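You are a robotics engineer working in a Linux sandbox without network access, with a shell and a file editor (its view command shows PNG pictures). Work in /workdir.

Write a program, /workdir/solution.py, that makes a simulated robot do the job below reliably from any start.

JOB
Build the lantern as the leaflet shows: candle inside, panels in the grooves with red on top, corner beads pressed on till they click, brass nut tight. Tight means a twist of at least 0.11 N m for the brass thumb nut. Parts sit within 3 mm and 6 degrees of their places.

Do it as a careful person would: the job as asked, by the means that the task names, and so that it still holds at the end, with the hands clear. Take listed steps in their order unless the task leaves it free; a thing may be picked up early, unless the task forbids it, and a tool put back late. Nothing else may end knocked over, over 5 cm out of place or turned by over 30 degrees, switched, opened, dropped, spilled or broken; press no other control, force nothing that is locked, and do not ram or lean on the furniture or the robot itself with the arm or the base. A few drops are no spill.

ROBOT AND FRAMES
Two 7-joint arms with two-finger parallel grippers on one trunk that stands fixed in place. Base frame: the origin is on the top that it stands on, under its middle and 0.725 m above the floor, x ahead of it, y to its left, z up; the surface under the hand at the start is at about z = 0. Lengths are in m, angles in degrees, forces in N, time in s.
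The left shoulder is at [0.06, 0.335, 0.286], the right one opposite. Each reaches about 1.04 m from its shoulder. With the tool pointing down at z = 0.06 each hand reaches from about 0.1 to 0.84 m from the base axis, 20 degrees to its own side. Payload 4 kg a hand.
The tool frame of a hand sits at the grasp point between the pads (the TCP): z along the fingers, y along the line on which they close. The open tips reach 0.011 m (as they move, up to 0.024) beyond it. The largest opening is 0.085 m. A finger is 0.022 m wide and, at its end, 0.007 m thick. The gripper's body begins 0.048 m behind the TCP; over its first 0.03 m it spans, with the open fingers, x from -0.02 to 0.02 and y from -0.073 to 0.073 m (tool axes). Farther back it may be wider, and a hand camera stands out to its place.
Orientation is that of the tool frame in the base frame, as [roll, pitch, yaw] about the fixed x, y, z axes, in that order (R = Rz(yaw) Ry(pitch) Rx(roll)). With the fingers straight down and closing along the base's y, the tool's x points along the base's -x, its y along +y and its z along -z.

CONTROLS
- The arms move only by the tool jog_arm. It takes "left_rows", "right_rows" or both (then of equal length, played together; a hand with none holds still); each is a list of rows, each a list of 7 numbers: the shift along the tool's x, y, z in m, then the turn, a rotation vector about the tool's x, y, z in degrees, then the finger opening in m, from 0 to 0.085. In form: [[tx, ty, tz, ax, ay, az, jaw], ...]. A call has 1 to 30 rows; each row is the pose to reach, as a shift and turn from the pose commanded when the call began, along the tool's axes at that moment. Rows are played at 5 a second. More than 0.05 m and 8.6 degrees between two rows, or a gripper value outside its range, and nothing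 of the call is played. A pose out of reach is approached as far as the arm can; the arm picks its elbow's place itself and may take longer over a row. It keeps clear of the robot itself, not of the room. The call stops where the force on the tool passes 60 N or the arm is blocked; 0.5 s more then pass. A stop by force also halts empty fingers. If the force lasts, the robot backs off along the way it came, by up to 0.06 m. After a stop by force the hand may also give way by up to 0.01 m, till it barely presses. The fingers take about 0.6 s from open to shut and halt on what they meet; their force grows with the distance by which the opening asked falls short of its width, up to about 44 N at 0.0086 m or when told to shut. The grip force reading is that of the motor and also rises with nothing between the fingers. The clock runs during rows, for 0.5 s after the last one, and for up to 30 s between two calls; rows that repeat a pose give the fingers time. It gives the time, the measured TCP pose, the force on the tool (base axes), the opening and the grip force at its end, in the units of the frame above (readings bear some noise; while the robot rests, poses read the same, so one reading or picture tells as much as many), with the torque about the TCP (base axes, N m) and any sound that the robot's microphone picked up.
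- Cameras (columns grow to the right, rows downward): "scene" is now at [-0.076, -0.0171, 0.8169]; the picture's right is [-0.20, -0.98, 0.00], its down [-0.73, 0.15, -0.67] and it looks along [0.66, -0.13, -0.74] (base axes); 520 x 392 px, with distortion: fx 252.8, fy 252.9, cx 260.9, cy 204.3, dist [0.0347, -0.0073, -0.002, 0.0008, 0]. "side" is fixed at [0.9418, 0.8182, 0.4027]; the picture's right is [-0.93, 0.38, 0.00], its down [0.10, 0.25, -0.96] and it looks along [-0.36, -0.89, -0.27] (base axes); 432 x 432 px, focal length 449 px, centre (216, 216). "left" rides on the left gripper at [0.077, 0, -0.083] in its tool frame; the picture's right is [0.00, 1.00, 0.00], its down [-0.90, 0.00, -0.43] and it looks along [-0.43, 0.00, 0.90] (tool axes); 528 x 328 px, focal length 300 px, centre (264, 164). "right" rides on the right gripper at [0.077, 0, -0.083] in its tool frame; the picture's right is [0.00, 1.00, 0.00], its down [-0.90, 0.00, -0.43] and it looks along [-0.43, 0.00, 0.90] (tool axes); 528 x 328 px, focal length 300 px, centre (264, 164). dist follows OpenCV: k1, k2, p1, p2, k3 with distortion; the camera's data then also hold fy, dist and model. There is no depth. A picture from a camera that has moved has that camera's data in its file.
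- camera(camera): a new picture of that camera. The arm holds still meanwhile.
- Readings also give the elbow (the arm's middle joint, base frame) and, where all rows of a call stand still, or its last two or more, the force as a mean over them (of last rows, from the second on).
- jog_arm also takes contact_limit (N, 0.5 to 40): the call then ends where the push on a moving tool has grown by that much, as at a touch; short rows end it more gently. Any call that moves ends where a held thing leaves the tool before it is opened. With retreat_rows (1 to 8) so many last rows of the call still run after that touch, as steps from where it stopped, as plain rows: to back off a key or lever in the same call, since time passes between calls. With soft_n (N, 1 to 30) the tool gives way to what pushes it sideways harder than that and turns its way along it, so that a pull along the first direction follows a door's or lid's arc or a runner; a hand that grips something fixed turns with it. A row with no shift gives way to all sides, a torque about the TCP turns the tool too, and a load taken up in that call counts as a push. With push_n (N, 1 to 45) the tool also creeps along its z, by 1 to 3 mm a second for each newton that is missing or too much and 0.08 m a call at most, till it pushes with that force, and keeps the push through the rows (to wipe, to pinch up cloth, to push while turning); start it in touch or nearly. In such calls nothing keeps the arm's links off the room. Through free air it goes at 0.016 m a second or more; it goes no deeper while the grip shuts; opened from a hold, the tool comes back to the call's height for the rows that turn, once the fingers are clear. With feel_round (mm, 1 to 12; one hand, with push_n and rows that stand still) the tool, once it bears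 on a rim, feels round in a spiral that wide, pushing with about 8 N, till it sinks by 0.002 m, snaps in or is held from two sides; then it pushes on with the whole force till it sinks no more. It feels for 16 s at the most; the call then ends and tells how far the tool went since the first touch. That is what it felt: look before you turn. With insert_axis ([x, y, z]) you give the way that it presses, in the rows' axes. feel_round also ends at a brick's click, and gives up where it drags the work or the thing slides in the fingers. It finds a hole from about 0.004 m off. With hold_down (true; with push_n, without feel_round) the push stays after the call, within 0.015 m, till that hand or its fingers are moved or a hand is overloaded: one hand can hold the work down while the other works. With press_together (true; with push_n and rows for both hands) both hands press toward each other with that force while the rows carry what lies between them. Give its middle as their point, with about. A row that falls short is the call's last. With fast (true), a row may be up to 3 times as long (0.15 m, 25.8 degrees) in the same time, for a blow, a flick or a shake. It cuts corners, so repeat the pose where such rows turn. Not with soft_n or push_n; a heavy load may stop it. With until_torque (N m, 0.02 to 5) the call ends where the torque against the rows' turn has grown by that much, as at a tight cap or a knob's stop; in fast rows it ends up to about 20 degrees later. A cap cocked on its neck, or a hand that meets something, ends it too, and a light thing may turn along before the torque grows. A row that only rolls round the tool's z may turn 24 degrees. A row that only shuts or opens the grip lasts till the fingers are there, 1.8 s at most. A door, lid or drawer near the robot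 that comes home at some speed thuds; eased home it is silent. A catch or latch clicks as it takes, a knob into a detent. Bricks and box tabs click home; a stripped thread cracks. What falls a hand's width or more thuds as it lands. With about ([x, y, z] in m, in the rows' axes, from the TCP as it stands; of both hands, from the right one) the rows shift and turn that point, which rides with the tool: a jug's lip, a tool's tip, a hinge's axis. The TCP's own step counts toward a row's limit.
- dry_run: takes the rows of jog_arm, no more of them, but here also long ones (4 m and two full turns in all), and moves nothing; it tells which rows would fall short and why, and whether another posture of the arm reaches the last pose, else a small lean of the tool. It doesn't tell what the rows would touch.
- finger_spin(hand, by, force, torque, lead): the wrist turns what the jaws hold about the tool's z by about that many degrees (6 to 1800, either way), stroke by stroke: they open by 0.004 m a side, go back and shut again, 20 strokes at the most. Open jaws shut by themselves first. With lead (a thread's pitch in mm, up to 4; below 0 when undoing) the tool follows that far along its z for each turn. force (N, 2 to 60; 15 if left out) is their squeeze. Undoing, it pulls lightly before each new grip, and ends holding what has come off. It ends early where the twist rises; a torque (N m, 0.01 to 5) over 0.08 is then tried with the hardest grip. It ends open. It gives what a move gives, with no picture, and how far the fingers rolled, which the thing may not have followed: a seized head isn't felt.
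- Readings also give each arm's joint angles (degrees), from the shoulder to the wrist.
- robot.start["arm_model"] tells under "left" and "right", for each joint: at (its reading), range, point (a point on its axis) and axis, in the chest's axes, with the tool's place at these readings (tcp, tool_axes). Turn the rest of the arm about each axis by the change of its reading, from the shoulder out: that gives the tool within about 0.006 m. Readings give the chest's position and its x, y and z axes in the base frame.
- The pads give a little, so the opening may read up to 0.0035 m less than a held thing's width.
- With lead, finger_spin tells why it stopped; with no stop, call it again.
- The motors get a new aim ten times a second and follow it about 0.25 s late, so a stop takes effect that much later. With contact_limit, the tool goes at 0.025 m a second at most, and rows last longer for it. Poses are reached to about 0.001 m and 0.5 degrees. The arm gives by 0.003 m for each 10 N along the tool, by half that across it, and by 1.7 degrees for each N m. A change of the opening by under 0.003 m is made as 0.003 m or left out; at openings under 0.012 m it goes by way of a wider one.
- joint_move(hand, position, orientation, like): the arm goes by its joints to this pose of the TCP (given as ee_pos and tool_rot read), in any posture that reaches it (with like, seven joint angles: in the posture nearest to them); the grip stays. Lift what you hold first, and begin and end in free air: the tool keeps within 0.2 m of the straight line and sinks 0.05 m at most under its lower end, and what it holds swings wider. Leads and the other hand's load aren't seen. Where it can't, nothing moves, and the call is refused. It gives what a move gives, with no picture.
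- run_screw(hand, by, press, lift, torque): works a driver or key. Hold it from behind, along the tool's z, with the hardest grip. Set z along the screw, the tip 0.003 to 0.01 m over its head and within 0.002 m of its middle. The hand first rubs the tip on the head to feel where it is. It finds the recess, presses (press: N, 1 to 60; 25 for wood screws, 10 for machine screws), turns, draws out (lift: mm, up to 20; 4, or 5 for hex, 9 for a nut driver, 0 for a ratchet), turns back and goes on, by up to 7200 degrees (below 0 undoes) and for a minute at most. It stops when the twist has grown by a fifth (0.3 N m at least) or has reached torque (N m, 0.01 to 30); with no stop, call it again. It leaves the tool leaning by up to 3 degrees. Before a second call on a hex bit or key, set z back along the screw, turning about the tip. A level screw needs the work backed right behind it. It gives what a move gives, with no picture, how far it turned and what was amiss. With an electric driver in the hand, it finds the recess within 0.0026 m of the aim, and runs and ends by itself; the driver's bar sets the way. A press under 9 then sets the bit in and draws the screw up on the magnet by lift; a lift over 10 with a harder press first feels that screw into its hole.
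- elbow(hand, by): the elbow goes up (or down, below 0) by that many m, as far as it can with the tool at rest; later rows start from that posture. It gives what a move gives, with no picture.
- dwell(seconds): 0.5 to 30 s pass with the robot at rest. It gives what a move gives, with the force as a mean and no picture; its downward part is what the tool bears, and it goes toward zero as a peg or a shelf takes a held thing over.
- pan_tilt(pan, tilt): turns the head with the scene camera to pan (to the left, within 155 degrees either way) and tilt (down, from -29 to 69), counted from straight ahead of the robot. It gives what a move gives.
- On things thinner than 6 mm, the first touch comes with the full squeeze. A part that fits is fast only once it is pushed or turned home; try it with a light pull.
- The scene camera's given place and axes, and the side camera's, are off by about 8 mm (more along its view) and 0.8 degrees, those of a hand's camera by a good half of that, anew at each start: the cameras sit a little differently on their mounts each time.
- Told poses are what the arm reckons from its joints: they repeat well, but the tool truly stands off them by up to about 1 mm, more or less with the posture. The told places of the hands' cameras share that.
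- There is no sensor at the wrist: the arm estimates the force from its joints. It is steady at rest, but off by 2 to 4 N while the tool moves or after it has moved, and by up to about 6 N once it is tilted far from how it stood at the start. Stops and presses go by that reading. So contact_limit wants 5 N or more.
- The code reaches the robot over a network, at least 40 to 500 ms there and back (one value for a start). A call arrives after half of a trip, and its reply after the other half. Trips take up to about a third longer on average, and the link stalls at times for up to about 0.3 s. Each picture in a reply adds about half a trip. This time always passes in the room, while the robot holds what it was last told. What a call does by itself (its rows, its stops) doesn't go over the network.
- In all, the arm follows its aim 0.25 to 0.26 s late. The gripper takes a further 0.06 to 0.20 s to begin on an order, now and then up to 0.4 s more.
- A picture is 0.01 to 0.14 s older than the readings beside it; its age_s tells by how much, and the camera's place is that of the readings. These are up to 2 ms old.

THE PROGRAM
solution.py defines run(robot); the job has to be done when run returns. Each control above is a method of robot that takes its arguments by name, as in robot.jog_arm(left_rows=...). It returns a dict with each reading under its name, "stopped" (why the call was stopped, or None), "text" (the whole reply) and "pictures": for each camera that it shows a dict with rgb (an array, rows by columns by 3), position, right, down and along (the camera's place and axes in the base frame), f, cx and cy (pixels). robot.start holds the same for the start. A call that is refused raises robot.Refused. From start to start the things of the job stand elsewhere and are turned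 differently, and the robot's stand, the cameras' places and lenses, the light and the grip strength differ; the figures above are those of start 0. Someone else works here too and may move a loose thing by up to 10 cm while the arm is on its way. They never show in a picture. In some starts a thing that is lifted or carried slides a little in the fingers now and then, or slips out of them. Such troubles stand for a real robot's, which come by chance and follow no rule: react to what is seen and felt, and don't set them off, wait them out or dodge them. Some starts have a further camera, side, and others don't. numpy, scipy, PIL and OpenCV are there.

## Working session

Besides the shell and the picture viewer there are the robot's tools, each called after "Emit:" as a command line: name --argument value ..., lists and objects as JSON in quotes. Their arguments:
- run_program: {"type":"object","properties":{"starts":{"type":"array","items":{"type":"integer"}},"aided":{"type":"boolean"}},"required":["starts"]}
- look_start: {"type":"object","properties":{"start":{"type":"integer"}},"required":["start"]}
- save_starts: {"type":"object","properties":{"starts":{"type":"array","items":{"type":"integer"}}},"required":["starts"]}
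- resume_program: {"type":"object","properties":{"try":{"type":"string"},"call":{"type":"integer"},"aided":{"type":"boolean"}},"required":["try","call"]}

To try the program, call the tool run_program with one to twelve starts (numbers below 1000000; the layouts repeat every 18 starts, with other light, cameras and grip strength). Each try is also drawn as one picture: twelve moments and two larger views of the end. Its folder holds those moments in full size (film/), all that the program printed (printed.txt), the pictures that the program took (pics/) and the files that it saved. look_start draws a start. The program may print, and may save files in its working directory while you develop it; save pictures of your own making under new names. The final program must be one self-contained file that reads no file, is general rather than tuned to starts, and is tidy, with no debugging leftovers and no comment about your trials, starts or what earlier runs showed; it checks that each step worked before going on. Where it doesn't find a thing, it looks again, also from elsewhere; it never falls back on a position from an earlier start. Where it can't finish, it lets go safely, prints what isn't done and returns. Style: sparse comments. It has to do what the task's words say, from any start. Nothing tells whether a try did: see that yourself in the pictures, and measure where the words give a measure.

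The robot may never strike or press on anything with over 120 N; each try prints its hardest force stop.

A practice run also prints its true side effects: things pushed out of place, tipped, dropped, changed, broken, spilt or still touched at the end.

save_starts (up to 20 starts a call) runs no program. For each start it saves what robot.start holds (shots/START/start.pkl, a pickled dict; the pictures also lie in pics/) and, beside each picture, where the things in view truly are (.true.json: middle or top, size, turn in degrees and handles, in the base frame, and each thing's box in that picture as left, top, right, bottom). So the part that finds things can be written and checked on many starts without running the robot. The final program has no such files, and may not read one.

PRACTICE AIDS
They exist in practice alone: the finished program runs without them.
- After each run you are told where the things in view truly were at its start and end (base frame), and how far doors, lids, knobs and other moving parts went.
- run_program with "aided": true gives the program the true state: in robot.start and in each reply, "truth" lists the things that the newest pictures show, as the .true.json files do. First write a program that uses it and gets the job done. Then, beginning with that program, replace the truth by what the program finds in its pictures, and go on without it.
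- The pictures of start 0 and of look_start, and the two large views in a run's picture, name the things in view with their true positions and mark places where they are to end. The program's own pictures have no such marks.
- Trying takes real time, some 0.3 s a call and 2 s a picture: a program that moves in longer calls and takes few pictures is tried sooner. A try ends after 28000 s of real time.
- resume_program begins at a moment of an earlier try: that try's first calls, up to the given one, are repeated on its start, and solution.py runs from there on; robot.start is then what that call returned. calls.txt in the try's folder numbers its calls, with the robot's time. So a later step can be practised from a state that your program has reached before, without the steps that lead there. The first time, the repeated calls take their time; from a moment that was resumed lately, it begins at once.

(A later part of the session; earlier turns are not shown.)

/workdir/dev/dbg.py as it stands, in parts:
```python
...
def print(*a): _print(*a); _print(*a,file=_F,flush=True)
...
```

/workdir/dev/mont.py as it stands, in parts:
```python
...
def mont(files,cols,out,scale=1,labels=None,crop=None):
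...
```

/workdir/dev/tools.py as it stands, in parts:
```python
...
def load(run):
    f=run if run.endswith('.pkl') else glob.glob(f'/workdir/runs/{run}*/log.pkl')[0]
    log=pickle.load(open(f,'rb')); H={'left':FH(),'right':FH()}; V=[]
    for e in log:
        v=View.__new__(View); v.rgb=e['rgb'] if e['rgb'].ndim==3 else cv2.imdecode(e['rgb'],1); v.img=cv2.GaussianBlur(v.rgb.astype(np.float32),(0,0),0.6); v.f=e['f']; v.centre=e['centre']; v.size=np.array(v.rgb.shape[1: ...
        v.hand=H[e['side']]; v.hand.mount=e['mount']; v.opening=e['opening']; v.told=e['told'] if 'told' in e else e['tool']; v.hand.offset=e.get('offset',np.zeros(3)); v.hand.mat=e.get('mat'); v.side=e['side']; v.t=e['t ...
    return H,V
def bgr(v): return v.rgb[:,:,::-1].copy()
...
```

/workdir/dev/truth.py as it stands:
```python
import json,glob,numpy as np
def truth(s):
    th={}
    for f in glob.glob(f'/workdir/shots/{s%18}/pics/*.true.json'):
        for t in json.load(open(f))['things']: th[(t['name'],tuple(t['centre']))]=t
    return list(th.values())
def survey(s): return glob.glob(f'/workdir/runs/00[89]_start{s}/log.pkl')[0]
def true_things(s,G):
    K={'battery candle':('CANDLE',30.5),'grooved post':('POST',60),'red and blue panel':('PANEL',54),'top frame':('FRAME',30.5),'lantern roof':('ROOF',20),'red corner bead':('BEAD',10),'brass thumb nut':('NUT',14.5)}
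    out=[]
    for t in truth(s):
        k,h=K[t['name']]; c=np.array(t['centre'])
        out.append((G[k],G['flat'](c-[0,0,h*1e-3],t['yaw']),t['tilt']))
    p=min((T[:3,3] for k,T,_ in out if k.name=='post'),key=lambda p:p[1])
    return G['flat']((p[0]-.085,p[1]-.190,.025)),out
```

```bash
cd /workdir; cat dev/rmain.py | cut -c1-300; ls runs/016_start41; grep -n "" runs/016_start41/trace.txt | sed -n '440,520p' | cut -c1-260
```

```text
ST={'hands': {'right': ([[0.012233187044075607, -0.9009749446252637, -0.43369862611293497, 0.07257965963949274], [0.9999250786704085, 0.01083545562372252, 0.005694729791975613, -0.0009838478116138932], [-0.0004314866416649042, -0.43373579752993535, 0.9010399945398367, -0.08207224240251998], [0.0, 0.
def run(robot):
    job=Job(robot); K={k.name:k for k in [*KIT,BASE]}; job.base=np.array(ST['base'])
    for h in job.hands:
        h.mount,h.offset,h.mat=map(np.array,ST['hands'][h.side]); h.offsets=[0]*8; h.jaw=min(h.opening,.085)
        if h.side==ST['active']: job.active=h
    for n,T,g in ST['things']:
        T=np.array(T); getattr(job,g).append(Thing(K.get(n) or RACKS[POST if T[0,3]>job.base[0,3] else PANEL],T))
    job.todo=steps(job.base)[len(job.placed):]
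    return exp(job)
    try: job.work()
    except (Trouble,Stuck) as t: print(t)
    job.finish()

HELD=np.array([[-0.9999997146181839, 0.0, 0.0007554889481086075, -0.0005437646390305075], [0.0, 1.0, 0.0, 0.0], [-0.0007554889481086075, 0.0, -0.9999997146181839, 0.10087718683263149], [0.0, 0.0, 0.0, 1.0]])
def exp(job):
    hand=job.hands[0]; goal=steps(job.base)[1][1]
    hand.load=min((t for t in job.loose if t.kind is POST),key=lambda t:t.T[1,3]); hand.held=HELD; hand.jaw=0
    for dx,dy,fr in [(0,0,3),(1.5,0,3),(0,1.5,3),(-1.5,-1.5,3),(2,-1,4),(-1,2,4),(0,0,2),(1,1,2)]:
        hand.move(shift(z=0.023)@goal@inv(hand.held),step=0.01)
        note('up',(hand.at-hand.aim)[:3,3]*1e3)
        job.measure_load(hand)
        target=shift(dx*MM,dy*MM)@goal@inv(hand.held)
        hand.go(shift(z=0.015)@target); hand.settle(shift(z=0.015)@target,hand.held[:3,3])
        left=job.lower(hand,target); note('left',dx,dy,left*1e3,(hand.at-goal@inv(hand.held))[:3,3]*1e3)
        if left>3*MM:
            hand.play([hand.aim]*2,0,push_n=8,feel_round=fr)
            note('felt',(hand.at-goal@inv(hand.held))[:3,3]*1e3,repr({k:v for k,v in hand.reply.items() if not k.startswith(('left_','right_','chest','head','text','left ','right '))}))
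            hand.aim=hand.at.copy()
            hand.play([shift(z=0.002)@hand.aim],0)
            note('after',(hand.at-hand.aim)[:3,3]*1e3)
calls.txt
film
film.png
log.pkl
pics
printed.txt
solution.py
trace.txt
440:  .439 2 t941.0 r at [561.6,-245.6,77.4] [179.0,-42.3,121.2] F[0.4,-0.2,0.0] o45.6 j[34,84,98] sw-74 ez0.35 ['the right upper arm leant on something,up to 8 N','hardest press of base,trunk or arm so far: 61 N','stops so far: 1'] 
441:  .440 4 t942.7 r at [561.6,-245.2,128.1] [179.0,-42.3,121.1] F[1.0,-0.6,0.3] o45.6 j[31,87,96] sw-74 ez0.38 ['the right upper arm leant on something,up to 7 N','hardest press of base,trunk or arm so far: 61 N','stops so far: 1'] 
442:  .441 22 t948.2 r at [541.8,-224.0,101.5] [179.9,0.0,-15.0] F[0.6,-0.9,0.3] o85.2 j[17,50,-42] sw-14 ez0.61 ['hardest press of base,trunk or arm so far: 61 N','stops so far: 1'] 
443:  .443 11 t952.3 r at [551.7,-218.4,101.8] [179.8,0.1,-104.8] F[-0.2,0.1,-0.9] o85.2 j[-3,50,-114] sw1 ez0.61 ['hardest press of base,trunk or arm so far: 61 N','stops so far: 1'] 
444:#444 v115 seen bead 0.76 [ 549.4 -226.2   18.2] 91.785 [0.79, 0.87]
445:  .445 26 t959.9 r at [556.3,-235.5,73.0] [-179.8,-41.4,61.8] F[-0.8,0.4,-1.4] o34.5 j[96,-52,-33] sw12 ez0.59 ['hardest press of base,trunk or arm so far: 61 N','stops so far: 1'] 
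446:  .446 9 t962.7 r at [557.9,-242.6,62.9] [-179.8,-55.8,119.8] F[-2.5,-0.2,-0.3] o34.5 j[133,-100,-31] sw11 ez0.43 ['hardest press of base,trunk or arm so far: 61 N','stops so far: 1'] 
447:#447 v116 seen bead 0.71 [ 549.8 -226.3   18.4] 91.552 [0.67, 0.81, 0.77]
448:  .448 7 t965.9 r at [558.4,-241.3,38.4] [-179.8,-55.9,119.6] F[-2.3,0.5,0.6] o34.5 j[132,-98,-30] sw11 ez0.41 ['hardest press of base,trunk or arm so far: 61 N','stops so far: 1'] {'contact_limit': 7}
449:  .449 1 t967.0 r at [558.9,-241.3,35.6] [-179.8,-55.8,119.7] F[-1.8,0.5,0.0] o34.5 j[132,-98,-30] sw11 ez0.41 ['hardest press of base,trunk or arm so far: 61 N','stops so far: 1'] 
450:  .450 1 t968.6 r at [558.9,-241.5,35.6] [-179.8,-55.8,119.7] F[-2.0,-0.5,-0.2] o19.2 j[132,-98,-30] sw11 ez0.41 ['hardest press of base,trunk or arm so far: 61 N','stops so far: 1'] 
451:#450 v116 move bead right False False 10.6
452:  .451 3 t970.2 r at [558.7,-241.7,63.7] [-179.8,-55.8,119.7] F[-3.0,0.5,-0.3] o19.2 j[132,-100,-31] sw11 ez0.43 ['hardest press of base,trunk or arm so far: 61 N','stops so far: 1'] 
453:  .452 30 t976.4 r at [555.5,-243.1,60.5] [-179.8,10.9,-22.0] F[-1.0,-0.1,0.4] o0.0 j[129,-77,-172] sw46 ez0.50 ['hardest press of base,trunk or arm so far: 61 N','stops so far: 1','stopped in row 26 (right hand): the held thing left the tool'] 
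454:the bead left the fingers; trying again
455:  .453 2 t978.2 r at [555.5,-243.2,60.3] [-179.7,10.9,-21.9] F[-1.0,-0.2,0.5] o12.0 j[129,-77,-172] sw46 ez0.50 ['hardest press of base,trunk or arm so far: 61 N','stops so far: 1'] 
456:  .454 4 t980.0 r at [555.8,-243.1,111.1] [-179.7,10.8,-21.9] F[-0.4,0.0,-1.1] o12.0 j[132,-82,-174] sw46 ez0.52 ['hardest press of base,trunk or arm so far: 61 N','stops so far: 1'] 
457:  .455 14 t984.0 r at [548.0,-234.1,101.3] [179.9,-0.3,74.6] F[-0.1,1.2,-1.1] o85.2 j[148,-55,-89] sw26 ez0.59 ['hardest press of base,trunk or arm so far: 61 N','stops so far: 1'] 
458:  .457 11 t987.9 r at [512.9,-216.5,213.0] [179.9,-0.1,164.6] F[0.3,0.0,0.3] o85.2 j[168,-65,-18] sw12 ez0.66 ['hardest press of base,trunk or arm so far: 61 N','stops so far: 1'] 
459:#458 v118 seen bead 0.81 [ 556.6 -242.2   18.1] 0.0 [0.94, 0.86]
460:  .459 20 t994.3 r at [556.1,-242.4,62.5] [-180.0,0.2,6.6] F[-0.9,0.5,-0.3] o34.5 j[130,-61,-143] sw42 ez0.53 ['hardest press of base,trunk or arm so far: 61 N','stops so far: 1'] 
461:#460 v119 seen bead 0.86 [ 556.6 -241.8   18.6] 0.0 [0.91, 0.88, 0.96]
462:  .461 7 t997.6 r at [556.1,-241.5,38.2] [-180.0,0.2,6.8] F[1.2,-0.8,0.8] o34.5 j[128,-58,-142] sw42 ez0.52 ['hardest press of base,trunk or arm so far: 61 N','stops so far: 1'] {'contact_limit': 7}
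463:  .462 1 t998.7 r at [556.2,-241.9,35.1] [-180.0,0.2,6.8] F[1.0,-1.5,0.6] o34.5 j[128,-58,-142] sw42 ez0.52 ['hardest press of base,trunk or arm so far: 61 N','stops so far: 1'] 
464:  .463 1 t1000.4 r at [556.3,-241.7,35.4] [-180.0,0.2,6.8] F[1.2,-1.3,0.6] o19.5 j[128,-58,-142] sw42 ez0.52 ['hardest press of base,trunk or arm so far: 61 N','stops so far: 1'] 
465:#463 v119 move bead right True True 0.9
466:  .464 3 t1002.0 r at [556.4,-241.5,64.3] [-180.0,0.1,6.8] F[0.3,-2.5,-0.4] o19.5 j[130,-61,-143] sw42 ez0.53 ['hardest press of base,trunk or arm so far: 61 N','stops so far: 1'] 
467:  .465 11 t1005.4 r at [497.5,-37.2,194.2] [180.0,0.2,29.8] F[0.4,0.0,-0.3] o19.5 j[142,-76,-154] sw40 ez0.58 ['hardest press of base,trunk or arm so far: 61 N','stops so far: 1'] 
468:#466 v120 load bead 0.0 [-0.2 -0.1  0.  -0.  -0.  -0.2  0. ] [0.65, 0.65, 0.63, 0.03, 0.03, 0.62] 22
469:  .467 1 t1007.4 r at [498.0,-37.8,186.5] [-180.0,0.2,29.7] F[0.5,0.0,-0.7] o19.5 j[141,-75,-154] sw41 ez0.58 ['hardest press of base,trunk or arm so far: 61 N','stops so far: 1'] 
470:  .468 17 t1011.8 r at [498.0,-37.2,172.3] [-180.0,0.1,29.8] F[0.6,-0.4,4.2] o19.5 j[140,-74,-153] sw41 ez0.57 ['hardest press of base,trunk or arm so far: 61 N','stops so far: 1'] {'contact_limit': 6.5}
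471:#468 v120 left bead 1.148
472:  .469 2 t1013.2 r at [498.1,-37.7,172.2] [-179.9,-0.1,29.8] F[0.5,0.5,7.5] o19.5 j[140,-73,-153] sw41 ez0.57 ['hardest press of base,trunk or arm so far: 61 N','stops so far: 1'] 
473:  .470 2 t1014.7 r at [498.2,-38.0,172.4] [-179.9,-0.2,29.8] F[0.4,0.6,9.1] o19.5 j[140,-73,-153] sw40 ez0.58 ['hardest press of base,trunk or arm so far: 61 N','stops so far: 1'] 
474:  .471 2 t1016.1 r at [497.7,-37.8,172.3] [180.0,-0.3,29.8] F[0.5,0.4,12.4] o19.5 j[140,-73,-153] sw40 ez0.58 ['hardest press of base,trunk or arm so far: 61 N','stops so far: 1'] 
475:  .472 1 t1017.3 r at [497.8,-37.8,172.3] [-179.9,-0.4,29.8] F[0.5,0.6,14.1] o19.5 j[140,-73,-153] sw41 ez0.58 ['hardest press of base,trunk or arm so far: 61 N','stops so far: 1'] 
476:  .473 1 t1018.5 r at [497.7,-37.8,171.0] [-179.9,-0.3,29.8] F[-0.7,0.6,15.8] o19.5 j[140,-73,-153] sw40 ez0.58 ['heard: snap','hardest press of base,trunk or arm so far: 61 N','stops so far: 1'] 
477:  .474 4 t1020.3 r at [497.9,-37.4,171.1] [-180.0,0.1,29.8] F[0.1,0.6,0.7] o19.5 j[140,-74,-153] sw41 ez0.57 ['hardest press of base,trunk or arm so far: 61 N','stops so far: 1'] 
478:  .475 2 t1021.9 r at [497.9,-37.4,171.0] [-180.0,0.1,29.8] F[0.1,0.8,0.2] o33.6 j[140,-74,-153] sw41 ez0.57 ['hardest press of base,trunk or arm so far: 61 N','stops so far: 1'] 
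479:  .476 2 t1023.5 r at [498.0,-37.6,200.6] [-180.0,0.1,29.8] F[-0.9,-0.4,-0.3] o33.6 j[142,-77,-154] sw41 ez0.58 ['hardest press of base,trunk or arm so far: 61 N','stops so far: 1'] 
480:  .477 6 t1026.0 r at [483.2,-33.9,219.0] [-179.8,0.0,-12.6] F[-0.6,0.6,-0.4] o85.2 j[102,-118,-175] sw104 ez0.39 ['hardest press of base,trunk or arm so far: 61 N','stops so far: 1'] 
481:  .479 11 t1029.9 r at [495.8,-53.2,218.8] [-179.9,-0.2,77.6] F[-0.4,0.6,0.6] o85.2 j[121,-96,-91] sw72 ez0.50 ['hardest press of base,trunk or arm so far: 61 N','stops so far: 1'] 
482:#480 v122 seen bead 0.81 [498.2 -37.1 155.1] 0.0 [0.91, 0.9]
483:#480 v122 placed bead [0.3 0.5 0.2] [0.3 0.5 0.2] 0.0
484:  .481 9 t1034.4 r at [589.1,-345.9,100.1] [-179.9,0.0,47.3] F[-1.5,-0.7,1.7] o85.2 j[113,-86,-83] sw72 ez0.44 ['hardest press of base,trunk or arm so far: 61 N','stops so far: 1'] 
485:the right arm did not get there (out of reach); trying again
486:  .482 2 t1036.6 r at [588.9,-347.1,100.0] [-179.8,0.0,47.2] F[-1.0,-0.1,2.0] o85.2 j[113,-86,-83] sw72 ez0.44 ['hardest press of base,trunk or arm so far: 61 N','stops so far: 1'] 
487:  .483 4 t1038.4 r at [588.8,-346.9,151.1] [-179.9,0.0,47.2] F[-0.9,-1.0,-1.3] o85.2 j[116,-90,-85] sw72 ez0.47 ['hardest press of base,trunk or arm so far: 61 N','stops so far: 1'] 
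488:  .484 2 t1040.0 r at [574.0,-352.1,101.4] [-179.8,0.0,45.0] F[-0.2,0.5,-0.6] o85.2 j[113,-85,-83] sw71 ez0.45 ['hardest press of base,trunk or arm so far: 61 N','stops so far: 1'] 
489:  .486 11 t1044.0 r at [573.7,-340.4,101.6] [-180.0,-0.2,-45.0] F[1.2,0.3,-0.3] o85.2 j[107,-93,-172] sw82 ez0.40 ['hardest press of base,trunk or arm so far: 61 N','stops so far: 1'] 
490:#487 v124 seen bead 0.82 [ 580.5 -345.5   18.7] 0.0 [0.91, 0.92]
491:  .488 6 t1047.6 r at [579.8,-346.5,63.6] [-180.0,-0.1,-1.1] F[-0.7,-1.7,0.6] o33.9 j[105,-88,-127] sw79 ez0.39 ['hardest press of base,trunk or arm so far: 61 N','stops so far: 1'] 
492:#489 v125 seen bead 0.85 [ 580.4 -345.5   19. ] 0.0 [0.91, 0.9, 0.95]
493:  .490 7 t1050.7 r at [580.3,-346.1,39.3] [-180.0,-0.1,-1.1] F[1.6,-1.2,-0.4] o33.9 j[103,-86,-127] sw78 ez0.38 ['the right upper arm leant on something,up to 5 N','hardest press of base,trunk or arm so far: 61 N','stops so far: 1'] {'contact_limit': 7}
494:  .491 1 t1051.9 r at [580.5,-345.7,36.6] [-180.0,-0.1,-1.1] F[1.9,-0.5,-0.5] o33.9 j[103,-86,-127] sw78 ez0.38 ['the right upper arm leant on something,up to 7 N','hardest press of base,trunk or arm so far: 61 N','stops so far: 1'] 
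495:  .492 1 t1053.5 r at [580.5,-346.4,36.6] [-179.9,-0.1,-1.1] F[1.8,-0.3,-0.4] o19.5 j[103,-85,-127] sw78 ez0.38 ['the right upper arm leant on something,up to 7 N','hardest press of base,trunk or arm so far: 61 N','stops so far: 1'] 
496:#492 v125 move bead right True True 0.9
497:  .493 3 t1055.1 r at [580.0,-346.7,63.7] [-180.0,-0.1,-1.1] F[0.9,-0.7,-0.1] o19.5 j[105,-88,-127] sw78 ez0.39 ['the right upper arm leant on something,up to 7 N','hardest press of base,trunk or arm so far: 61 N','stops so far: 1'] 
498:  .494 16 t1059.5 r at [496.0,65.8,195.6] [-179.9,-0.3,60.2] F[0.1,0.0,0.4] o19.5 j[113,-100,-125] sw77 ez0.46 ['hardest press of base,trunk or arm so far: 61 N','stops so far: 1'] 
499:#495 v126 load bead 0.0 [-0.8 -0.1  0.  -0.  -0.  -0.2 -0. ] [0.71, 0.72, 0.72, 0.04, 0.03, 0.7] 22
500:  .496 1 t1061.5 r at [496.7,64.9,187.0] [-179.9,-0.3,60.1] F[-1.3,0.2,0.4] o19.5 j[113,-99,-125] sw77 ez0.45 ['hardest press of base,trunk or arm so far: 61 N','stops so far: 1'] 
501:  .497 1 t1062.7 r at [497.6,65.9,187.0] [-179.9,-0.3,60.1] F[-1.4,0.3,0.3] o19.5 j[113,-99,-125] sw77 ez0.45 ['hardest press of base,trunk or arm so far: 61 N','stops so far: 1'] 
502:  .498 1 t1063.9 r at [497.3,67.0,186.7] [-179.9,-0.3,60.1] F[-1.0,0.4,0.4] o19.5 j[113,-99,-125] sw77 ez0.45 ['hardest press of base,trunk or arm so far: 61 N','stops so far: 1'] 
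503:  .499 1 t1065.1 r at [498.5,67.1,187.0] [-179.9,-0.3,60.1] F[-1.0,0.6,0.2] o19.5 j[113,-99,-125] sw77 ez0.45 ['hardest press of base,trunk or arm so far: 61 N','stops so far: 1'] 
504:  .500 17 t1069.5 r at [499.0,66.9,173.1] [180.0,-0.4,60.1] F[-1.6,0.1,5.2] o19.5 j[112,-97,-125] sw77 ez0.45 ['hardest press of base,trunk or arm so far: 61 N','stops so far: 1'] {'contact_limit': 6.5}
505:#500 v126 left bead 1.425
506:  .501 2 t1070.8 r at [497.5,65.5,173.4] [179.9,-0.6,60.1] F[0.0,0.8,7.1] o19.5 j[112,-97,-124] sw77 ez0.45 ['hardest press of base,trunk or arm so far: 61 N','stops so far: 1'] 
507:  .502 2 t1072.1 r at [498.3,66.8,173.1] [179.9,-0.6,60.1] F[-0.8,0.2,10.2] o19.5 j[112,-97,-124] sw77 ez0.45 ['hardest press of base,trunk or arm so far: 61 N','stops so far: 1'] 
508:  .503 2 t1073.5 r at [498.5,66.9,173.1] [179.9,-0.6,60.1] F[-1.1,0.0,11.9] o19.5 j[112,-97,-124] sw77 ez0.45 ['hardest press of base,trunk or arm so far: 61 N','stops so far: 1'] 
509:  .504 2 t1074.9 r at [498.1,66.4,173.0] [179.9,-0.9,60.1] F[-0.3,0.9,14.3] o19.5 j[112,-97,-124] sw77 ez0.45 ['hardest press of base,trunk or arm so far: 61 N','stops so far: 1'] 
510:  .505 1 t1076.1 r at [498.0,66.3,172.2] [179.8,-0.7,60.1] F[-0.1,-0.4,14.5] o19.5 j[112,-97,-124] sw77 ez0.45 ['heard: snap','hardest press of base,trunk or arm so far: 61 N','stops so far: 1'] 
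511:  .506 4 t1077.9 r at [498.5,66.4,172.2] [-180.0,-0.4,60.1] F[-0.2,0.0,0.7] o19.5 j[112,-97,-124] sw76 ez0.45 ['hardest press of base,trunk or arm so far: 61 N','stops so far: 1'] 
512:  .507 2 t1079.5 r at [498.4,66.4,172.1] [180.0,-0.3,60.1] F[-0.3,-0.2,0.4] o34.5 j[112,-97,-124] sw76 ez0.45 ['hardest press of base,trunk or arm so far: 61 N','stops so far: 1'] 
513:  .508 2 t1081.0 r at [497.9,66.4,200.1] [179.9,-0.3,60.1] F[0.2,-0.9,-0.4] o34.5 j[113,-100,-126] sw77 ez0.46 ['hardest press of base,trunk or arm so far: 61 N','stops so far: 1'] 
514:  .509 6 t1083.2 r at [483.5,62.2,219.5] [-179.9,-0.4,15.0] F[-0.1,-1.1,-1.3] o84.9 j[111,-104,-169] sw82 ez0.46 ['hardest press of base,trunk or arm so far: 61 N','stops so far: 1'] 
515:  .511 11 t1087.2 r at [502.0,51.2,219.9] [179.8,-0.2,105.1] F[-0.7,-0.2,-1.8] o84.9 j[119,-98,-81] sw71 ez0.49 ['hardest press of base,trunk or arm so far: 61 N','stops so far: 1'] 
516:#512 v128 seen bead 0.8 [498.5  66.5 155.4] 0.0 [0.84, 0.93]
517:#512 v128 placed bead [0.6 0.1 0.5] [0.6 0.1 0.5] 0.0
518:  .513 15 t1092.3 r at [446.4,-399.1,97.3] [-179.8,-0.1,49.9] F[-0.6,-1.3,1.1] o84.9 j[117,-76,-57] sw66 ez0.49 ['hardest press of base,trunk or arm so far: 61 N','stops so far: 1'] 
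519:  .515 11 t1096.3 r at [445.1,-377.1,97.3] [179.8,-0.1,-40.4] F[0.3,-0.9,-0.5] o84.9 j[111,-90,-144] sw82 ez0.41 ['hardest press of base,trunk or arm so far: 61 N','stops so far: 1'] 
520:#516 v130 seen roof 0.78 [ 457.  -386.4   24.9] 0.226 [0.8, 0.78]
```

```bash
cd /workdir; cat runs/017_start37/trace.txt | cut -c1-220 | head -120; python3 - <<'E'
import pickle
s=pickle.load(open('/workdir/shots/18/start.pkl','rb'))
print(s.keys()); print(s['arm_model']['left'])
E
```

```text
  .1 20 t293.9 l at [601.7,67.1,148.9] [-180.0,-0.4,-163.0] F[-0.8,-0.3,1.1] o18.0 j[33,75,118] sw34 ez0.54  
  .2 2 t295.1 l at [602.0,67.4,148.0] [-179.9,-0.3,-179.6] F[-1.9,-0.5,0.2] o18.0 j[36,76,133] sw37 ez0.53  
#2 v-1 up [ 0.4  0.5 -0.3]
#3 v0 load post 0.0 [-0.   0.1  0.  -0.  -0.2  1.4  0.1] [0.83, 0.69, 0.68, 0.58, 0.58, 0.72] 127
  .4 1 t296.8 l at [601.8,67.5,140.5] [-179.9,-0.3,-179.5] F[-1.5,0.4,1.8] o18.0 j[36,75,132] sw37 ez0.53  
  .5 1 t297.8 l at [601.6,67.4,140.2] [-179.9,-0.3,-179.5] F[-1.4,0.4,1.8] o18.0 j[36,75,132] sw37 ez0.53  
  .6 1 t298.8 l at [602.5,67.2,139.8] [-179.9,-0.3,-179.5] F[-1.6,-0.7,1.6] o18.0 j[36,75,133] sw37 ez0.53  
  .7 17 t301.7 l at [602.6,67.2,135.7] [-180.0,-0.4,-179.5] F[-1.5,0.4,0.5] o18.0 j[36,74,132] sw37 ez0.53 ['stopped in row 10 (left hand): touch'] {'contact_limit': 6.5}
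#7 v0 left 0 0 10.392 [ 0.9  0.3 10.4]
  .8 2 t319.8 l at [603.7,66.4,124.5] [179.7,0.2,179.9] F[-0.6,3.4,8.8] o18.0 j[36,72,133] sw36 ez0.53 ['the left tool went since the first touch: [0.0012,-0.0008,-0.0009]'] {'push_n': 8, 'feel_round': 3}
#8 v0 felt [ 2.  -0.5 -0.8] {'stopped': None, 't': 319.8, 'the left tool went since the first touch': [0.0012, -0.0008, -0.0009], 'pictures': {}}
  .9 1 t320.8 l at [603.8,66.3,124.5] [179.7,0.1,-179.5] F[-0.1,3.4,5.2] o18.0 j[36,73,132] sw36 ez0.53  
#9 v0 after [ 0.1 -0.1 -2. ]
  .10 3 t322.2 l at [600.3,64.9,144.6] [-179.4,-0.1,-179.1] F[-1.2,-0.9,0.5] o18.0 j[35,74,132] sw36 ez0.54  
#10 v0 up [0. 0. 0.]
#11 v1 load post 0.0 [-1.4 -0.   0.1 -0.  -0.9 15.5  0.1] [0.85, 0.71, 0.7, 0.62, 0.64, 0.85] 127
  .12 1 t323.8 l at [603.5,66.2,138.6] [179.7,0.5,-179.9] F[-0.3,0.4,1.6] o18.0 j[36,74,133] sw36 ez0.53  
  .13 17 t326.5 l at [602.9,66.5,135.5] [179.7,0.4,-179.9] F[-1.3,0.2,1.5] o18.0 j[36,73,133] sw36 ez0.53 ['stopped in row 9 (left hand): touch'] {'contact_limit': 6.5}
#13 v1 left 1.5 0 11.637 [ 1.4 -0.3 11.6]
  .14 2 t329.8 l at [603.7,66.8,124.9] [-179.9,-0.1,-179.8] F[-0.3,-0.7,2.1] o18.0 j[36,72,133] sw36 ez0.53 ['the left tool went since the first touch: [0.0008,0.0005,-0.0108]','stopped in row 2 (left hand): it sank and 
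#14 v1 felt [ 2.2 -0.   1. ] {'stopped': 'stopped in row 2 (left hand): it sank and bears again, or is held from two sides; the commanded pose is now the measured one', 't': 329.8, 'the left tool went since the first tou
  .15 1 t330.8 l at [603.7,66.7,126.9] [-179.9,-0.1,-179.8] F[-0.2,0.1,0.8] o18.0 j[36,73,133] sw36 ez0.53  
#15 v1 after [ 0.  -0.1  0. ]
  .16 3 t332.2 l at [601.0,66.8,146.7] [-179.9,1.0,-179.9] F[-1.0,-0.5,0.3] o18.0 j[35,73,132] sw35 ez0.54  
#16 v1 up [-0.5 -0.  -0.2]
#17 v2 load post 0.0 [-0.1 -0.  -0.  -0.   0.4 13.4 -0. ] [0.86, 0.72, 0.71, 0.62, 0.62, 0.74] 129
  .18 1 t333.8 l at [600.9,68.3,138.9] [-179.9,1.7,-179.9] F[-0.8,-1.4,1.5] o18.0 j[36,71,132] sw35 ez0.54  
  .19 17 t336.5 l at [600.9,67.8,135.1] [-179.8,1.7,-179.9] F[-1.3,-0.6,2.2] o18.0 j[36,71,132] sw35 ez0.54 ['stopped in row 9 (left hand): touch'] {'contact_limit': 6.5}
#19 v2 left 0 1.5 11.311 [-0.4  1.  11.3]
  .20 2 t340.7 l at [602.5,65.4,124.7] [179.2,1.8,-179.7] F[-1.9,-0.4,0.9] o18.0 j[37,70,131] sw35 ez0.53 ['the left tool went since the first touch: [0.001,-0.002,-0.0105]','stopped in row 2 (left hand): it sank and bea
#20 v2 felt [ 1.2 -1.4  0.9] {'stopped': 'stopped in row 2 (left hand): it sank and bears again, or is held from two sides; the commanded pose is now the measured one', 't': 340.7, 'the left tool went since the first tou
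  .21 1 t341.7 l at [602.2,65.6,126.5] [179.2,1.9,-179.7] F[-1.4,0.0,0.8] o18.0 j[37,70,131] sw35 ez0.53  
#21 v2 after [-0.3  0.2 -0.2]
  .22 3 t343.2 l at [601.6,67.4,146.9] [-179.9,1.6,-179.8] F[-0.2,0.4,1.2] o18.0 j[35,72,132] sw35 ez0.54  
#22 v2 up [0.3 0.6 0.1]
#23 v3 load post 0.0 [-0.2 -0.1  0.  -0.   0.4 23.6  0. ] [0.86, 0.73, 0.73, 0.66, 0.65, 0.86] 127
  .24 1 t344.8 l at [599.0,65.5,138.8] [-180.0,3.1,-179.8] F[-0.1,-1.8,1.4] o18.0 j[36,69,130] sw34 ez0.55  
  .25 17 t347.3 l at [599.8,65.1,136.3] [-179.9,3.1,-179.8] F[-0.2,-0.7,1.9] o18.0 j[37,69,130] sw34 ez0.54 ['stopped in row 8 (left hand): touch'] {'contact_limit': 6.5}
#25 v3 left -1.5 -1.5 12.738 [-1.2 -1.7 12.7]
  .26 2 t364.7 l at [602.3,64.5,135.2] [-179.9,3.1,179.3] F[-1.2,-0.1,8.0] o18.0 j[36,69,132] sw34 ez0.54 ['the left tool went since the first touch: [0.0025,-0.0001,-0.0013]'] {'push_n': 8, 'feel_round': 3}
#26 v3 felt [ 1.3 -2.3 11.6] {'stopped': None, 't': 364.7, 'the left tool went since the first touch': [0.0025, -0.0001, -0.0013], 'pictures': {}}
  .27 1 t365.8 l at [602.5,64.5,135.2] [-179.9,3.1,-179.8] F[-1.0,1.3,6.7] o18.0 j[36,69,131] sw34 ez0.54  
#27 v3 after [ 0.2  0.  -2. ]
  .28 1 t366.8 l at [600.6,68.0,141.1] [-179.9,3.0,-179.0] F[0.1,0.2,1.0] o18.0 j[36,69,130] sw34 ez0.55  
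#28 v3 up [0. 0. 0.]
#29 v4 load post 0.0 [-1.5 -0.1 -0.  -0.   0.7 16.2 -0. ] [0.86, 0.75, 0.67, 0.67, 0.61, 0.86] 129
  .30 1 t368.4 l at [603.5,65.3,136.4] [179.7,3.8,-179.8] F[-0.6,-0.1,-0.3] o18.0 j[37,68,130] sw33 ez0.55  
  .31 17 t370.5 l at [603.4,65.3,135.0] [179.7,3.9,-179.8] F[-1.5,-0.6,2.1] o18.0 j[37,68,130] sw33 ez0.54 ['stopped in row 6 (left hand): touch'] {'contact_limit': 6.5}
#31 v4 left 2 -1 12.955 [ 2.7 -1.5 13. ]
  .32 2 t387.9 l at [603.6,65.5,133.4] [-179.7,4.2,-178.8] F[-1.3,-0.6,8.9] o18.0 j[36,67,129] sw33 ez0.55 ['the left tool went since the first touch: [-0.0001,0.0002,-0.0015]'] {'push_n': 8, 'feel_round': 4}
#32 v4 felt [ 2.9 -1.3 11.4] {'stopped': None, 't': 387.9, 'the left tool went since the first touch': [-0.0001, 0.0002, -0.0015], 'pictures': {}}
  .33 1 t388.9 l at [603.7,65.5,133.4] [-179.8,4.1,-179.3] F[-0.5,-1.4,6.1] o18.0 j[36,67,130] sw33 ez0.55  
#33 v4 after [ 0.1  0.  -2. ]
  .34 2 t390.2 l at [599.5,68.5,139.8] [179.7,3.6,179.4] F[-0.2,-0.3,1.0] o18.0 j[36,69,131] sw33 ez0.55  
#34 v4 up [0. 0. 0.]
#35 v5 load post 0.0 [-1.4 -0.2 -0.1 -0.   1.3 12.  -0.2] [0.85, 0.74, 0.68, 0.68, 0.64, 0.85] 127
  .36 1 t391.8 l at [599.6,69.1,135.8] [179.7,4.6,179.9] F[-0.3,0.0,0.6] o18.0 j[37,66,130] sw32 ez0.55  
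  .37 17 t396.0 l at [599.6,67.7,121.3] [-179.8,4.6,-180.0] F[-2.2,-1.5,5.6] o18.0 j[37,64,129] sw32 ez0.55  {'contact_limit': 6.5}
#37 v5 left -1 2 0.67 [-0.8  0.9  0.7]
  .38 3 t397.5 l at [600.8,66.8,143.8] [179.7,4.6,180.0] F[-1.7,0.1,1.3] o18.0 j[36,68,130] sw33 ez0.55  
#38 v5 up [ 0.4 -0.   0.2]
#39 v6 load post 0.0 [ 0.1 -0.1 -0.   0.   0.8  1.1 -0.1] [0.87, 0.75, 0.75, 0.68, 0.64, 0.78] 129
  .40 1 t399.1 l at [600.7,66.7,135.8] [179.7,4.6,179.9] F[-1.2,-0.6,0.7] o18.0 j[37,67,130] sw33 ez0.55  
  .41 17 t401.5 l at [601.0,66.6,133.5] [179.7,4.5,179.9] F[-1.9,-0.9,1.3] o18.0 j[37,67,130] sw33 ez0.55 ['stopped in row 8 (left hand): touch'] {'contact_limit': 6.5}
#41 v6 left 0 0 12.782 [ 0.7 -0.2 12.8]
  .42 2 t419.0 l at [600.1,67.1,132.8] [-179.9,5.4,179.1] F[1.4,-0.6,9.3] o18.0 j[37,65,130] sw32 ez0.55 ['the left tool went since the first touch: [-0.0009,0.0007,-0.0006]'] {'push_n': 8, 'feel_round': 2}
#42 v6 felt [-0.2  0.3 12.1] {'stopped': None, 't': 419.0, 'the left tool went since the first touch': [-0.0009, 0.0007, -0.0006], 'pictures': {}}
  .43 1 t420.0 l at [599.7,66.7,132.8] [179.9,5.5,180.0] F[0.8,-0.5,6.7] o18.0 j[37,65,129] sw32 ez0.55  
#43 v6 after [-0.4 -0.4 -2. ]
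  .44 1 t421.1 l at [597.7,67.8,137.2] [179.3,4.0,-179.0] F[-0.6,-0.1,0.8] o18.0 j[36,68,129] sw32 ez0.55  
#44 v6 up [0. 0. 0.]
#45 v7 load post 0.0 [-0.6 -0.   0.1 -0.  -0.6  1.9  0.2] [0.88, 0.76, 0.75, 0.66, 0.6, 0.8] 131
  .46 1 t422.7 l at [602.2,68.1,136.2] [179.9,5.1,-179.4] F[-1.7,-0.2,0.4] o18.0 j[36,66,130] sw32 ez0.55  
  .47 1 t423.7 l at [600.6,67.2,135.0] [179.8,5.0,-179.4] F[-1.1,-0.2,1.5] o18.0 j[36,66,129] sw32 ez0.55  
  .48 17 t426.2 l at [600.9,67.2,132.8] [179.9,5.0,-179.4] F[-1.0,-0.1,1.4] o18.0 j[36,66,129] sw32 ez0.55 ['stopped in row 8 (left hand): touch'] {'contact_limit': 6.5}
#48 v7 left 1 1 12.697 [ 0.6  0.4 12.7]
  .49 2 t443.6 l at [601.0,66.6,132.0] [-180.0,5.5,179.6] F[0.5,0.0,6.5] o18.0 j[37,65,130] sw32 ez0.55 ['the left tool went since the first touch: [0.0,-0.0004,-0.0007]'] {'push_n': 8, 'feel_round': 2}
#49 v7 felt [ 0.7 -0.2 11.9] {'stopped': None, 't': 443.6, 'the left tool went since the first touch': [0.0, -0.0004, -0.0007], 'pictures': {}}
  .50 1 t444.6 l at [600.4,66.5,132.2] [-179.9,5.7,-179.5] F[-0.4,0.5,5.3] o18.0 j[37,64,129] sw31 ez0.56  
#50 v7 after [-0.6 -0.1 -1.8]Traceback (most recent call last):
  File "<stdin>", line 2, in <module>
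FileNotFoundError: [Errno 2] No such file or directory: '/workdir/shots/18/start.pkl'
```

```bash
cd /workdir; ls shots 2>/dev/null | head; for r in runs/011_start36 runs/016*; do echo $r; grep -h -E "left (post|panel|top|roof|candle|bead|nut)|move |trying|cal " $r/trace.txt | awk '{ if ($3=="left") printf " %s", $NF; else if ($3=="move") printf "\n  %s %s %s:", $1,$4,$5; else printf "\n%s", $0 }' | cut -c1-250; echo; done
```

```text
0
1
10
11
12
13
14
15
16
17
runs/011_start36

#23 v9 cal right 0.901 7 [550. -35.  25.] -0.116 [-1.5  2.5  3.4 -2.5 -2.5  9.2] [ 0.5 -0.5  1.1] [0.5 0.4 0.2 1.6 2.1 4.9 0.1 0.1 0.2 5.1]
#44 v19 cal left 0.894 7 [550.  -35.4  23.9] 0.119 [ 1.5 -1.2 -4.5 -7.1 -0.7 -4. ] [-0.5  0.2 -0.7] [0.6 0.5 0.2 1.7 2.3 5.2 0.1 0.1 0.2 5.5]
  #54 candle left: 0.415
  #74 post left: 1.039
  #95 post left: 0.879
  #115 post left: 0.827
  #137 post left: 0.518
  #170 panel right: 1.496
  #193 panel left: 2.078
  #218 panel left: 1.287
  #245 panel left: 0.726
  #271 top frame: 1.229
  #293 bead right: 2.105
the right arm did not get there (out of reach); trying again
  #314 bead left: 13.05 15.752 14.321 15.458 13.881 15.697
the bead does not go into its place; trying again

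runs/016_start37

#23 v9 cal right 0.86 7 [550.2  13.8  24.6] 0.429 [ -1.    3.6   2.7  -4.1   5.7 -10.8] [ 0.3 -0.5  0.8] [0.6 0.5 0.2 1.7 2.2 4.9 0.1 0.1 0.2 5.1]
#44 v19 cal left 0.896 7 [550.4  15.6  24.3] 0.022 [-3.2 -3.9 -0.2 -3.7 -0.1 -0.2] [ 0.3  0.4 -0.3] [0.5 0.5 0.2 1.6 2.2 5.  0.1 0.  0.2 5.2]
  #54 bead right:
  #76 candle left:
  #92 candle left:
  #109 candle right: 0.438
  #131 post left: 10.958 11.3 11.237 12.487 0.275
  #170 post left: 10.485 10.861 11.306 11.395 0.363
  #216 post left: 0.748
  #241 post left: 11.267 11.421 10.939 12.395 0.406
  #284 panel left: 0.222
  #307 panel left: 0.09
  #329 panel left: -0.45
  #351 panel left: 0.893
  #376 top frame: 0.401
  #401 bead right: 1.975
  #430 bead right: 2.658
  #460 bead right: 1.966
  #489 bead right: 1.892
  #520 roof right: 1.443
  #541 nut right: again
  #554 nut right:
  #571 nut right: 6.256

runs/016_start41

#23 v9 cal right 0.878 7 [549.6  14.4  24.6] 0.174 [-5.5  1.6 -2.8 -0.7  4.4  6.3] [0.2 0.5 0.9] [0.6 0.5 0.2 1.8 2.4 5.  0.1 0.1 0.2 5.3]
#44 v19 cal left 0.865 7 [550.2  14.5  25.2] -0.168 [  4.2   2.4  -3.1  -0.5 -14.    0.4] [-0.  -0.4 -0.3] [0.6 0.5 0.2 1.7 2.2 5.3 0.1 0.1 0.2 5.5]
  #54 bead right:
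  #75 candle left: 0.632
  #95 post left: 0.291
  #118 post left: 0.019
  #140 post left: 0.286
  #161 post left: 0.422
  #182 panel left: -1.88
  #206 panel left: -1.272
  #229 panel left: -0.258
  #251 panel left: 1000.0 1000.0 5.798 9.272 1000.0 1000.0
the panel does not go into its place; trying again
  #313 panel left: 1.279
  #339 top frame: -0.065
  #363 bead right: 1.43
  #394 bead right: 1.981
  #426 bead right:
the right arm did not get there (stopped in row 13 (right hand): the arm was blocked (upper arm on something outside); the commanded pose is now the measured one); trying again
  #450 bead right: again
  #463 bead right: 1.148
the right arm did not get there (out of reach); trying again
  #492 bead right: 1.425
  #524 roof right: 0.605
the right arm did not get there (stopped in row 11 (right hand): the arm was blocked (upper arm on something outside); the commanded pose is now the measured one); trying again
the right arm did not get there (stopped in row 1 (right hand): the arm was blocked (upper arm on something outside); the commanded pose is now the measured one); trying again
the right arm did not get there (out of reach); trying again
the right arm did not get there (out of reach); trying again
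the right arm did not get there (out of reach); trying again
the right arm did not get there (stopped in row 3 (right hand): the arm was blocked (upper arm on something outside); the commanded pose is now the measured one); trying again
the right arm did not get there (stopped in row 3 (right hand): the arm was blocked (upper arm on something outside); the commanded pose is now the measured one); trying again
the right arm did not get there (out of reach); trying again
the right arm did not get there (stopped in row 3 (right hand): the arm was blocked (upper arm on something outside); the commanded pose is now the measured one); trying again
the right arm did not get there (out of reach); trying again
the right arm did not get there (stopped in row 3 (right hand): the arm was blocked (upper arm on something outside); the commanded pose is now the measured one); trying again
the right arm did not get there (stopped in row 2 (right hand): the arm was blocked (upper arm on something outside); the commanded pose is now the measured one); trying again
the right arm did not get there (out of reach); trying again
the right arm did not get there (stopped in row 2 (right hand): the arm was blocked (upper arm on something outside); the commanded pose is now the measured one); trying again

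runs/016_start42

#23 v9 cal right 0.892 7 [549.8 -85.2  23.8] -0.035 [-1.7 -3.2  9.4  1.2 -3.8  5.9] [ 0.6 -0.   1.2] [0.5 0.4 0.2 1.5 2.1 5.5 0.1 0.  0.2 5.7]
#44 v19 cal left 0.783 7 [550.8 -84.2  23.3] 0.278 [ 3.4 -0.7 -1.3  3.   4.7  0.5] [-0.7  0.2 -0.8] [0.6 0.6 0.3 2.1 2.5 5.6 0.1 0.1 0.3 5.9]
  #53 candle left: 1.022
  #74 post left: 11.225 11.384 0.529
  #102 post left: 10.48 11.948 10.767 12.187 12.453 12.705
the post does not go into its place; trying again
  #151 post left: -0.472
  #174 post left: 0.3
  #195 post left: 10.238 10.214 9.614 10.415 -0.479
  #243 panel right: 2.844 3.091 3.209 3.63 3.22 2.776
the panel does not go into its place; trying again
  #305 panel left: -0.451
  #332 panel right: 3.547 3.671 4.113 3.664 3.818 3.515
the panel does not go into its place; trying again
  #400 panel left: -0.267
  #424 panel left: -1.747
  #449 panel left: -1.401
  #476 top frame: 0.974
  #498 bead right: 2.525
  #525 bead right: 3.211
  #566 bead right:
  #593 bead right: 3.053
  #629 bead right:
  #657 bead right: 2.994
  #688 roof right: 1.907
  #712 nut right: 8.22

runs/016_start47

#23 v9 cal right 0.909 7 [550.6  14.9  24.2] -0.232 [-2.4  1.2  6.6  0.4 -7.9  6.7] [-0.2  0.2  1.3] [0.5 0.4 0.2 1.6 2.1 4.9 0.1 0.  0.2 5.1]
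#44 v19 cal left 0.911 7 [550.8  15.8  24.5] -0.225 [ 1.6  2.3 -2.8  9.9 -4.1  8.2] [ 0.7 -0.3 -0.4] [0.5 0.5 0.2 1.7 2.2 5.  0.1 0.  0.2 5.2]
  #53 candle left: 0.566
  #74 post left: 10.71 0.655
  #99 post left: 11.045 11.103 11.035 0.779
  #132 post left: 10.383 0.571
  #158 post left: 1.088
  #178 panel left: 1.575
  #201 panel left: 1.177
  #223 panel left: 0.945
  #245 panel left: 1.394
  #269 top frame: 0.192
  #289 bead right: 0.873
  #320 bead right: 2.242
  #347 bead right: 2.086
  #373 bead right: 1.527
  #400 roof right: 1.529
  #422 nut right:
  #441 nut right:
  #462 nut right: 7.236
```

```bash
cd /workdir; grep -E "load panel" runs/016_start41/trace.txt | cut -c1-160; cat dev/mont.py; cat dev/f1.py
```

```text
#185 v59 load panel 0.003 [  1.2  -0.1   0.1   0.    0.3 -10.    0.4] [0.85, 0.88, 0.88, 0.86, 0.84, 0.8] 69
#209 v65 load panel 0.0 [ 2.2 -0.1  0.1  0.   0.1 -6.6  0.5] [0.91, 0.91, 0.9, 0.89, 0.86, 0.88] 69
#232 v71 load panel 0.0 [ 3.  -0.   0.1  0.   0.1 -1.2  0.3] [0.89, 0.9, 0.89, 0.89, 0.82, 0.85] 69
#254 v77 load panel 0.012 [-0.5 -0.1  0.  -0.  -0.5 -0.4  0.1] [0.62, 0.62, 0.65, 0.66, 0.7, 0.61] 61
#259 v78 load panel 0.003 [-1.3 -0.  -0.1 -0.   0.2  6.9 -0.2] [0.8, 0.81, 0.79, 0.74, 0.68, 0.71] 60
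#265 v79 load panel 0.009 [ 0.4 -0.   0.   0.   0.6  0.3  0.3] [0.68, 0.73, 0.77, 0.81, 0.81, 0.61] 59
#273 v80 load panel -0.003 [-1.  -0.1 -0.  -0.  -0.4 -6.9 -0.3] [0.82, 0.77, 0.83, 0.85, 0.85, 0.85] 60
#281 v81 load panel 0.0 [-0.  -0.  -0.   0.   1.  -5.9  0.1] [0.74, 0.75, 0.76, 0.72, 0.68, 0.71] 60
#286 v82 load panel 0.0 [-0.1  0.1 -0.  -0.   0.3  2.2  0. ] [0.4, 0.41, 0.42, 0.41, 0.38, 0.39] 61
#294 v83 load panel -0.003 [-0.3 -0.1 -0.  -0.   0.8 -9.9  0.2] [0.6, 0.5, 0.5, 0.47, 0.54, 0.63] 61
#316 v87 load panel 0.003 [ 1.3 -0.1  0.1  0.   0.1 -7.4  0.3] [0.87, 0.89, 0.88, 0.88, 0.87, 0.8] 69
import sys,cv2,numpy as np
def mont(files,cols,out,scale=1,labels=None,crop=None):
    ims=[]
    for i,f in enumerate(files):
        im=cv2.imread(f) if isinstance(f,str) else f
        if crop: im=im[crop[1]:crop[3],crop[0]:crop[2]]
        im=cv2.resize(im,None,fx=scale,fy=scale,interpolation=cv2.INTER_CUBIC if scale>1 else cv2.INTER_AREA)
        cv2.putText(im,str(labels[i]) if labels else str(i),(5,18),0,0.6,(0,255,255),2)
        ims.append(im)
    h=max(i.shape[0] for i in ims);w=max(i.shape[1] for i in ims)
    rows=-(-len(ims)//cols)
    M=np.zeros((rows*h,cols*w,3),np.uint8)
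    for i,im in enumerate(ims):
        M[i//cols*h:i//cols*h+im.shape[0],i%cols*w:i%cols*w+im.shape[1]]=im
    cv2.imwrite(out,M)
from tools import *
from truth import *
import time
M=pickle.load(open('mounts.pkl','rb'))
for s in map(int,sys.argv[1:]):
    t0=time.time()
    H,V=load(survey(s)); B,th=true_things(s,globals()); o=[]
    for h in H:
        vs=[v for v in V if v.side==h]; H[h].mat=mat_colour(vs)
        b=find([vs[2]],BASE,((.3,.8),(-.3,.4)),[],[MAT_TOP])
        o.append(f"base {gap(b[0].T,B)*1e3:.0f}/{b[0].score:.2f}" if b else 'NOBASE')
        H[h].mount=M[s,h]
    colour_classes.cache_clear()
    known=[Thing(BASE,B)]; area=((B[0,3]-.25,B[0,3]+.25),(B[1,3]-.5,B[1,3]+.5))
    for k,n in ((FRAME,1),(ROOF,1),(PANEL,4),(POST,4),(CANDLE,1),(BEAD,4),(NUT,1)):
        f=find(V,k,area,known,{PANEL:[MAT_TOP],POST:[.011]}.get(k,[0,MAT_TOP]),n); known+=f; q=[]
        for t in f:
            c=apply(t.T,Z*{CANDLE:.0305,NUT:.0145,BEAD:.01}.get(k,0))
            d,tl=min((np.linalg.norm(c-apply(T,Z*{CANDLE:.0305,NUT:.0145,BEAD:.01}.get(k,0))),tl) for kk,T,tl in th if kk is k)
            q.append(f"{d*1e3:.0f}/{t.score:.2f}"+(f"[{tilt_of(t.T):.0f} vs {tl}]" if abs(tilt_of(t.T)-tl)>8 or tl>8 else ''))
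        o.append(k.name+' '+' '.join(q)+(' MISSING' if len(f)<n else ''))
    print(s,f"{time.time()-t0:.0f}s",'|'.join(o),flush=True)
```

```bash
cd /workdir/dev; cat > x2.py <<'E'
from tools import *
H,V=load('016_start41')
ims=[];lab=[]
for k in (59,71,77,78,87):
    v=V[k]; ims.append(bgr(v)); lab.append(k)
H,V=load('016_start47')
k=[i for i,v in enumerate(V) if v.e['held'] and v.e['held'][0]=='panel'][0]
ims.append(bgr(V[k])); lab.append('47:%d'%k)
mont(ims,3,'/workdir/v/a.png',2,lab,crop=(170,40,360,328))
E
python3 x2.py
```

```text
(no output)
```

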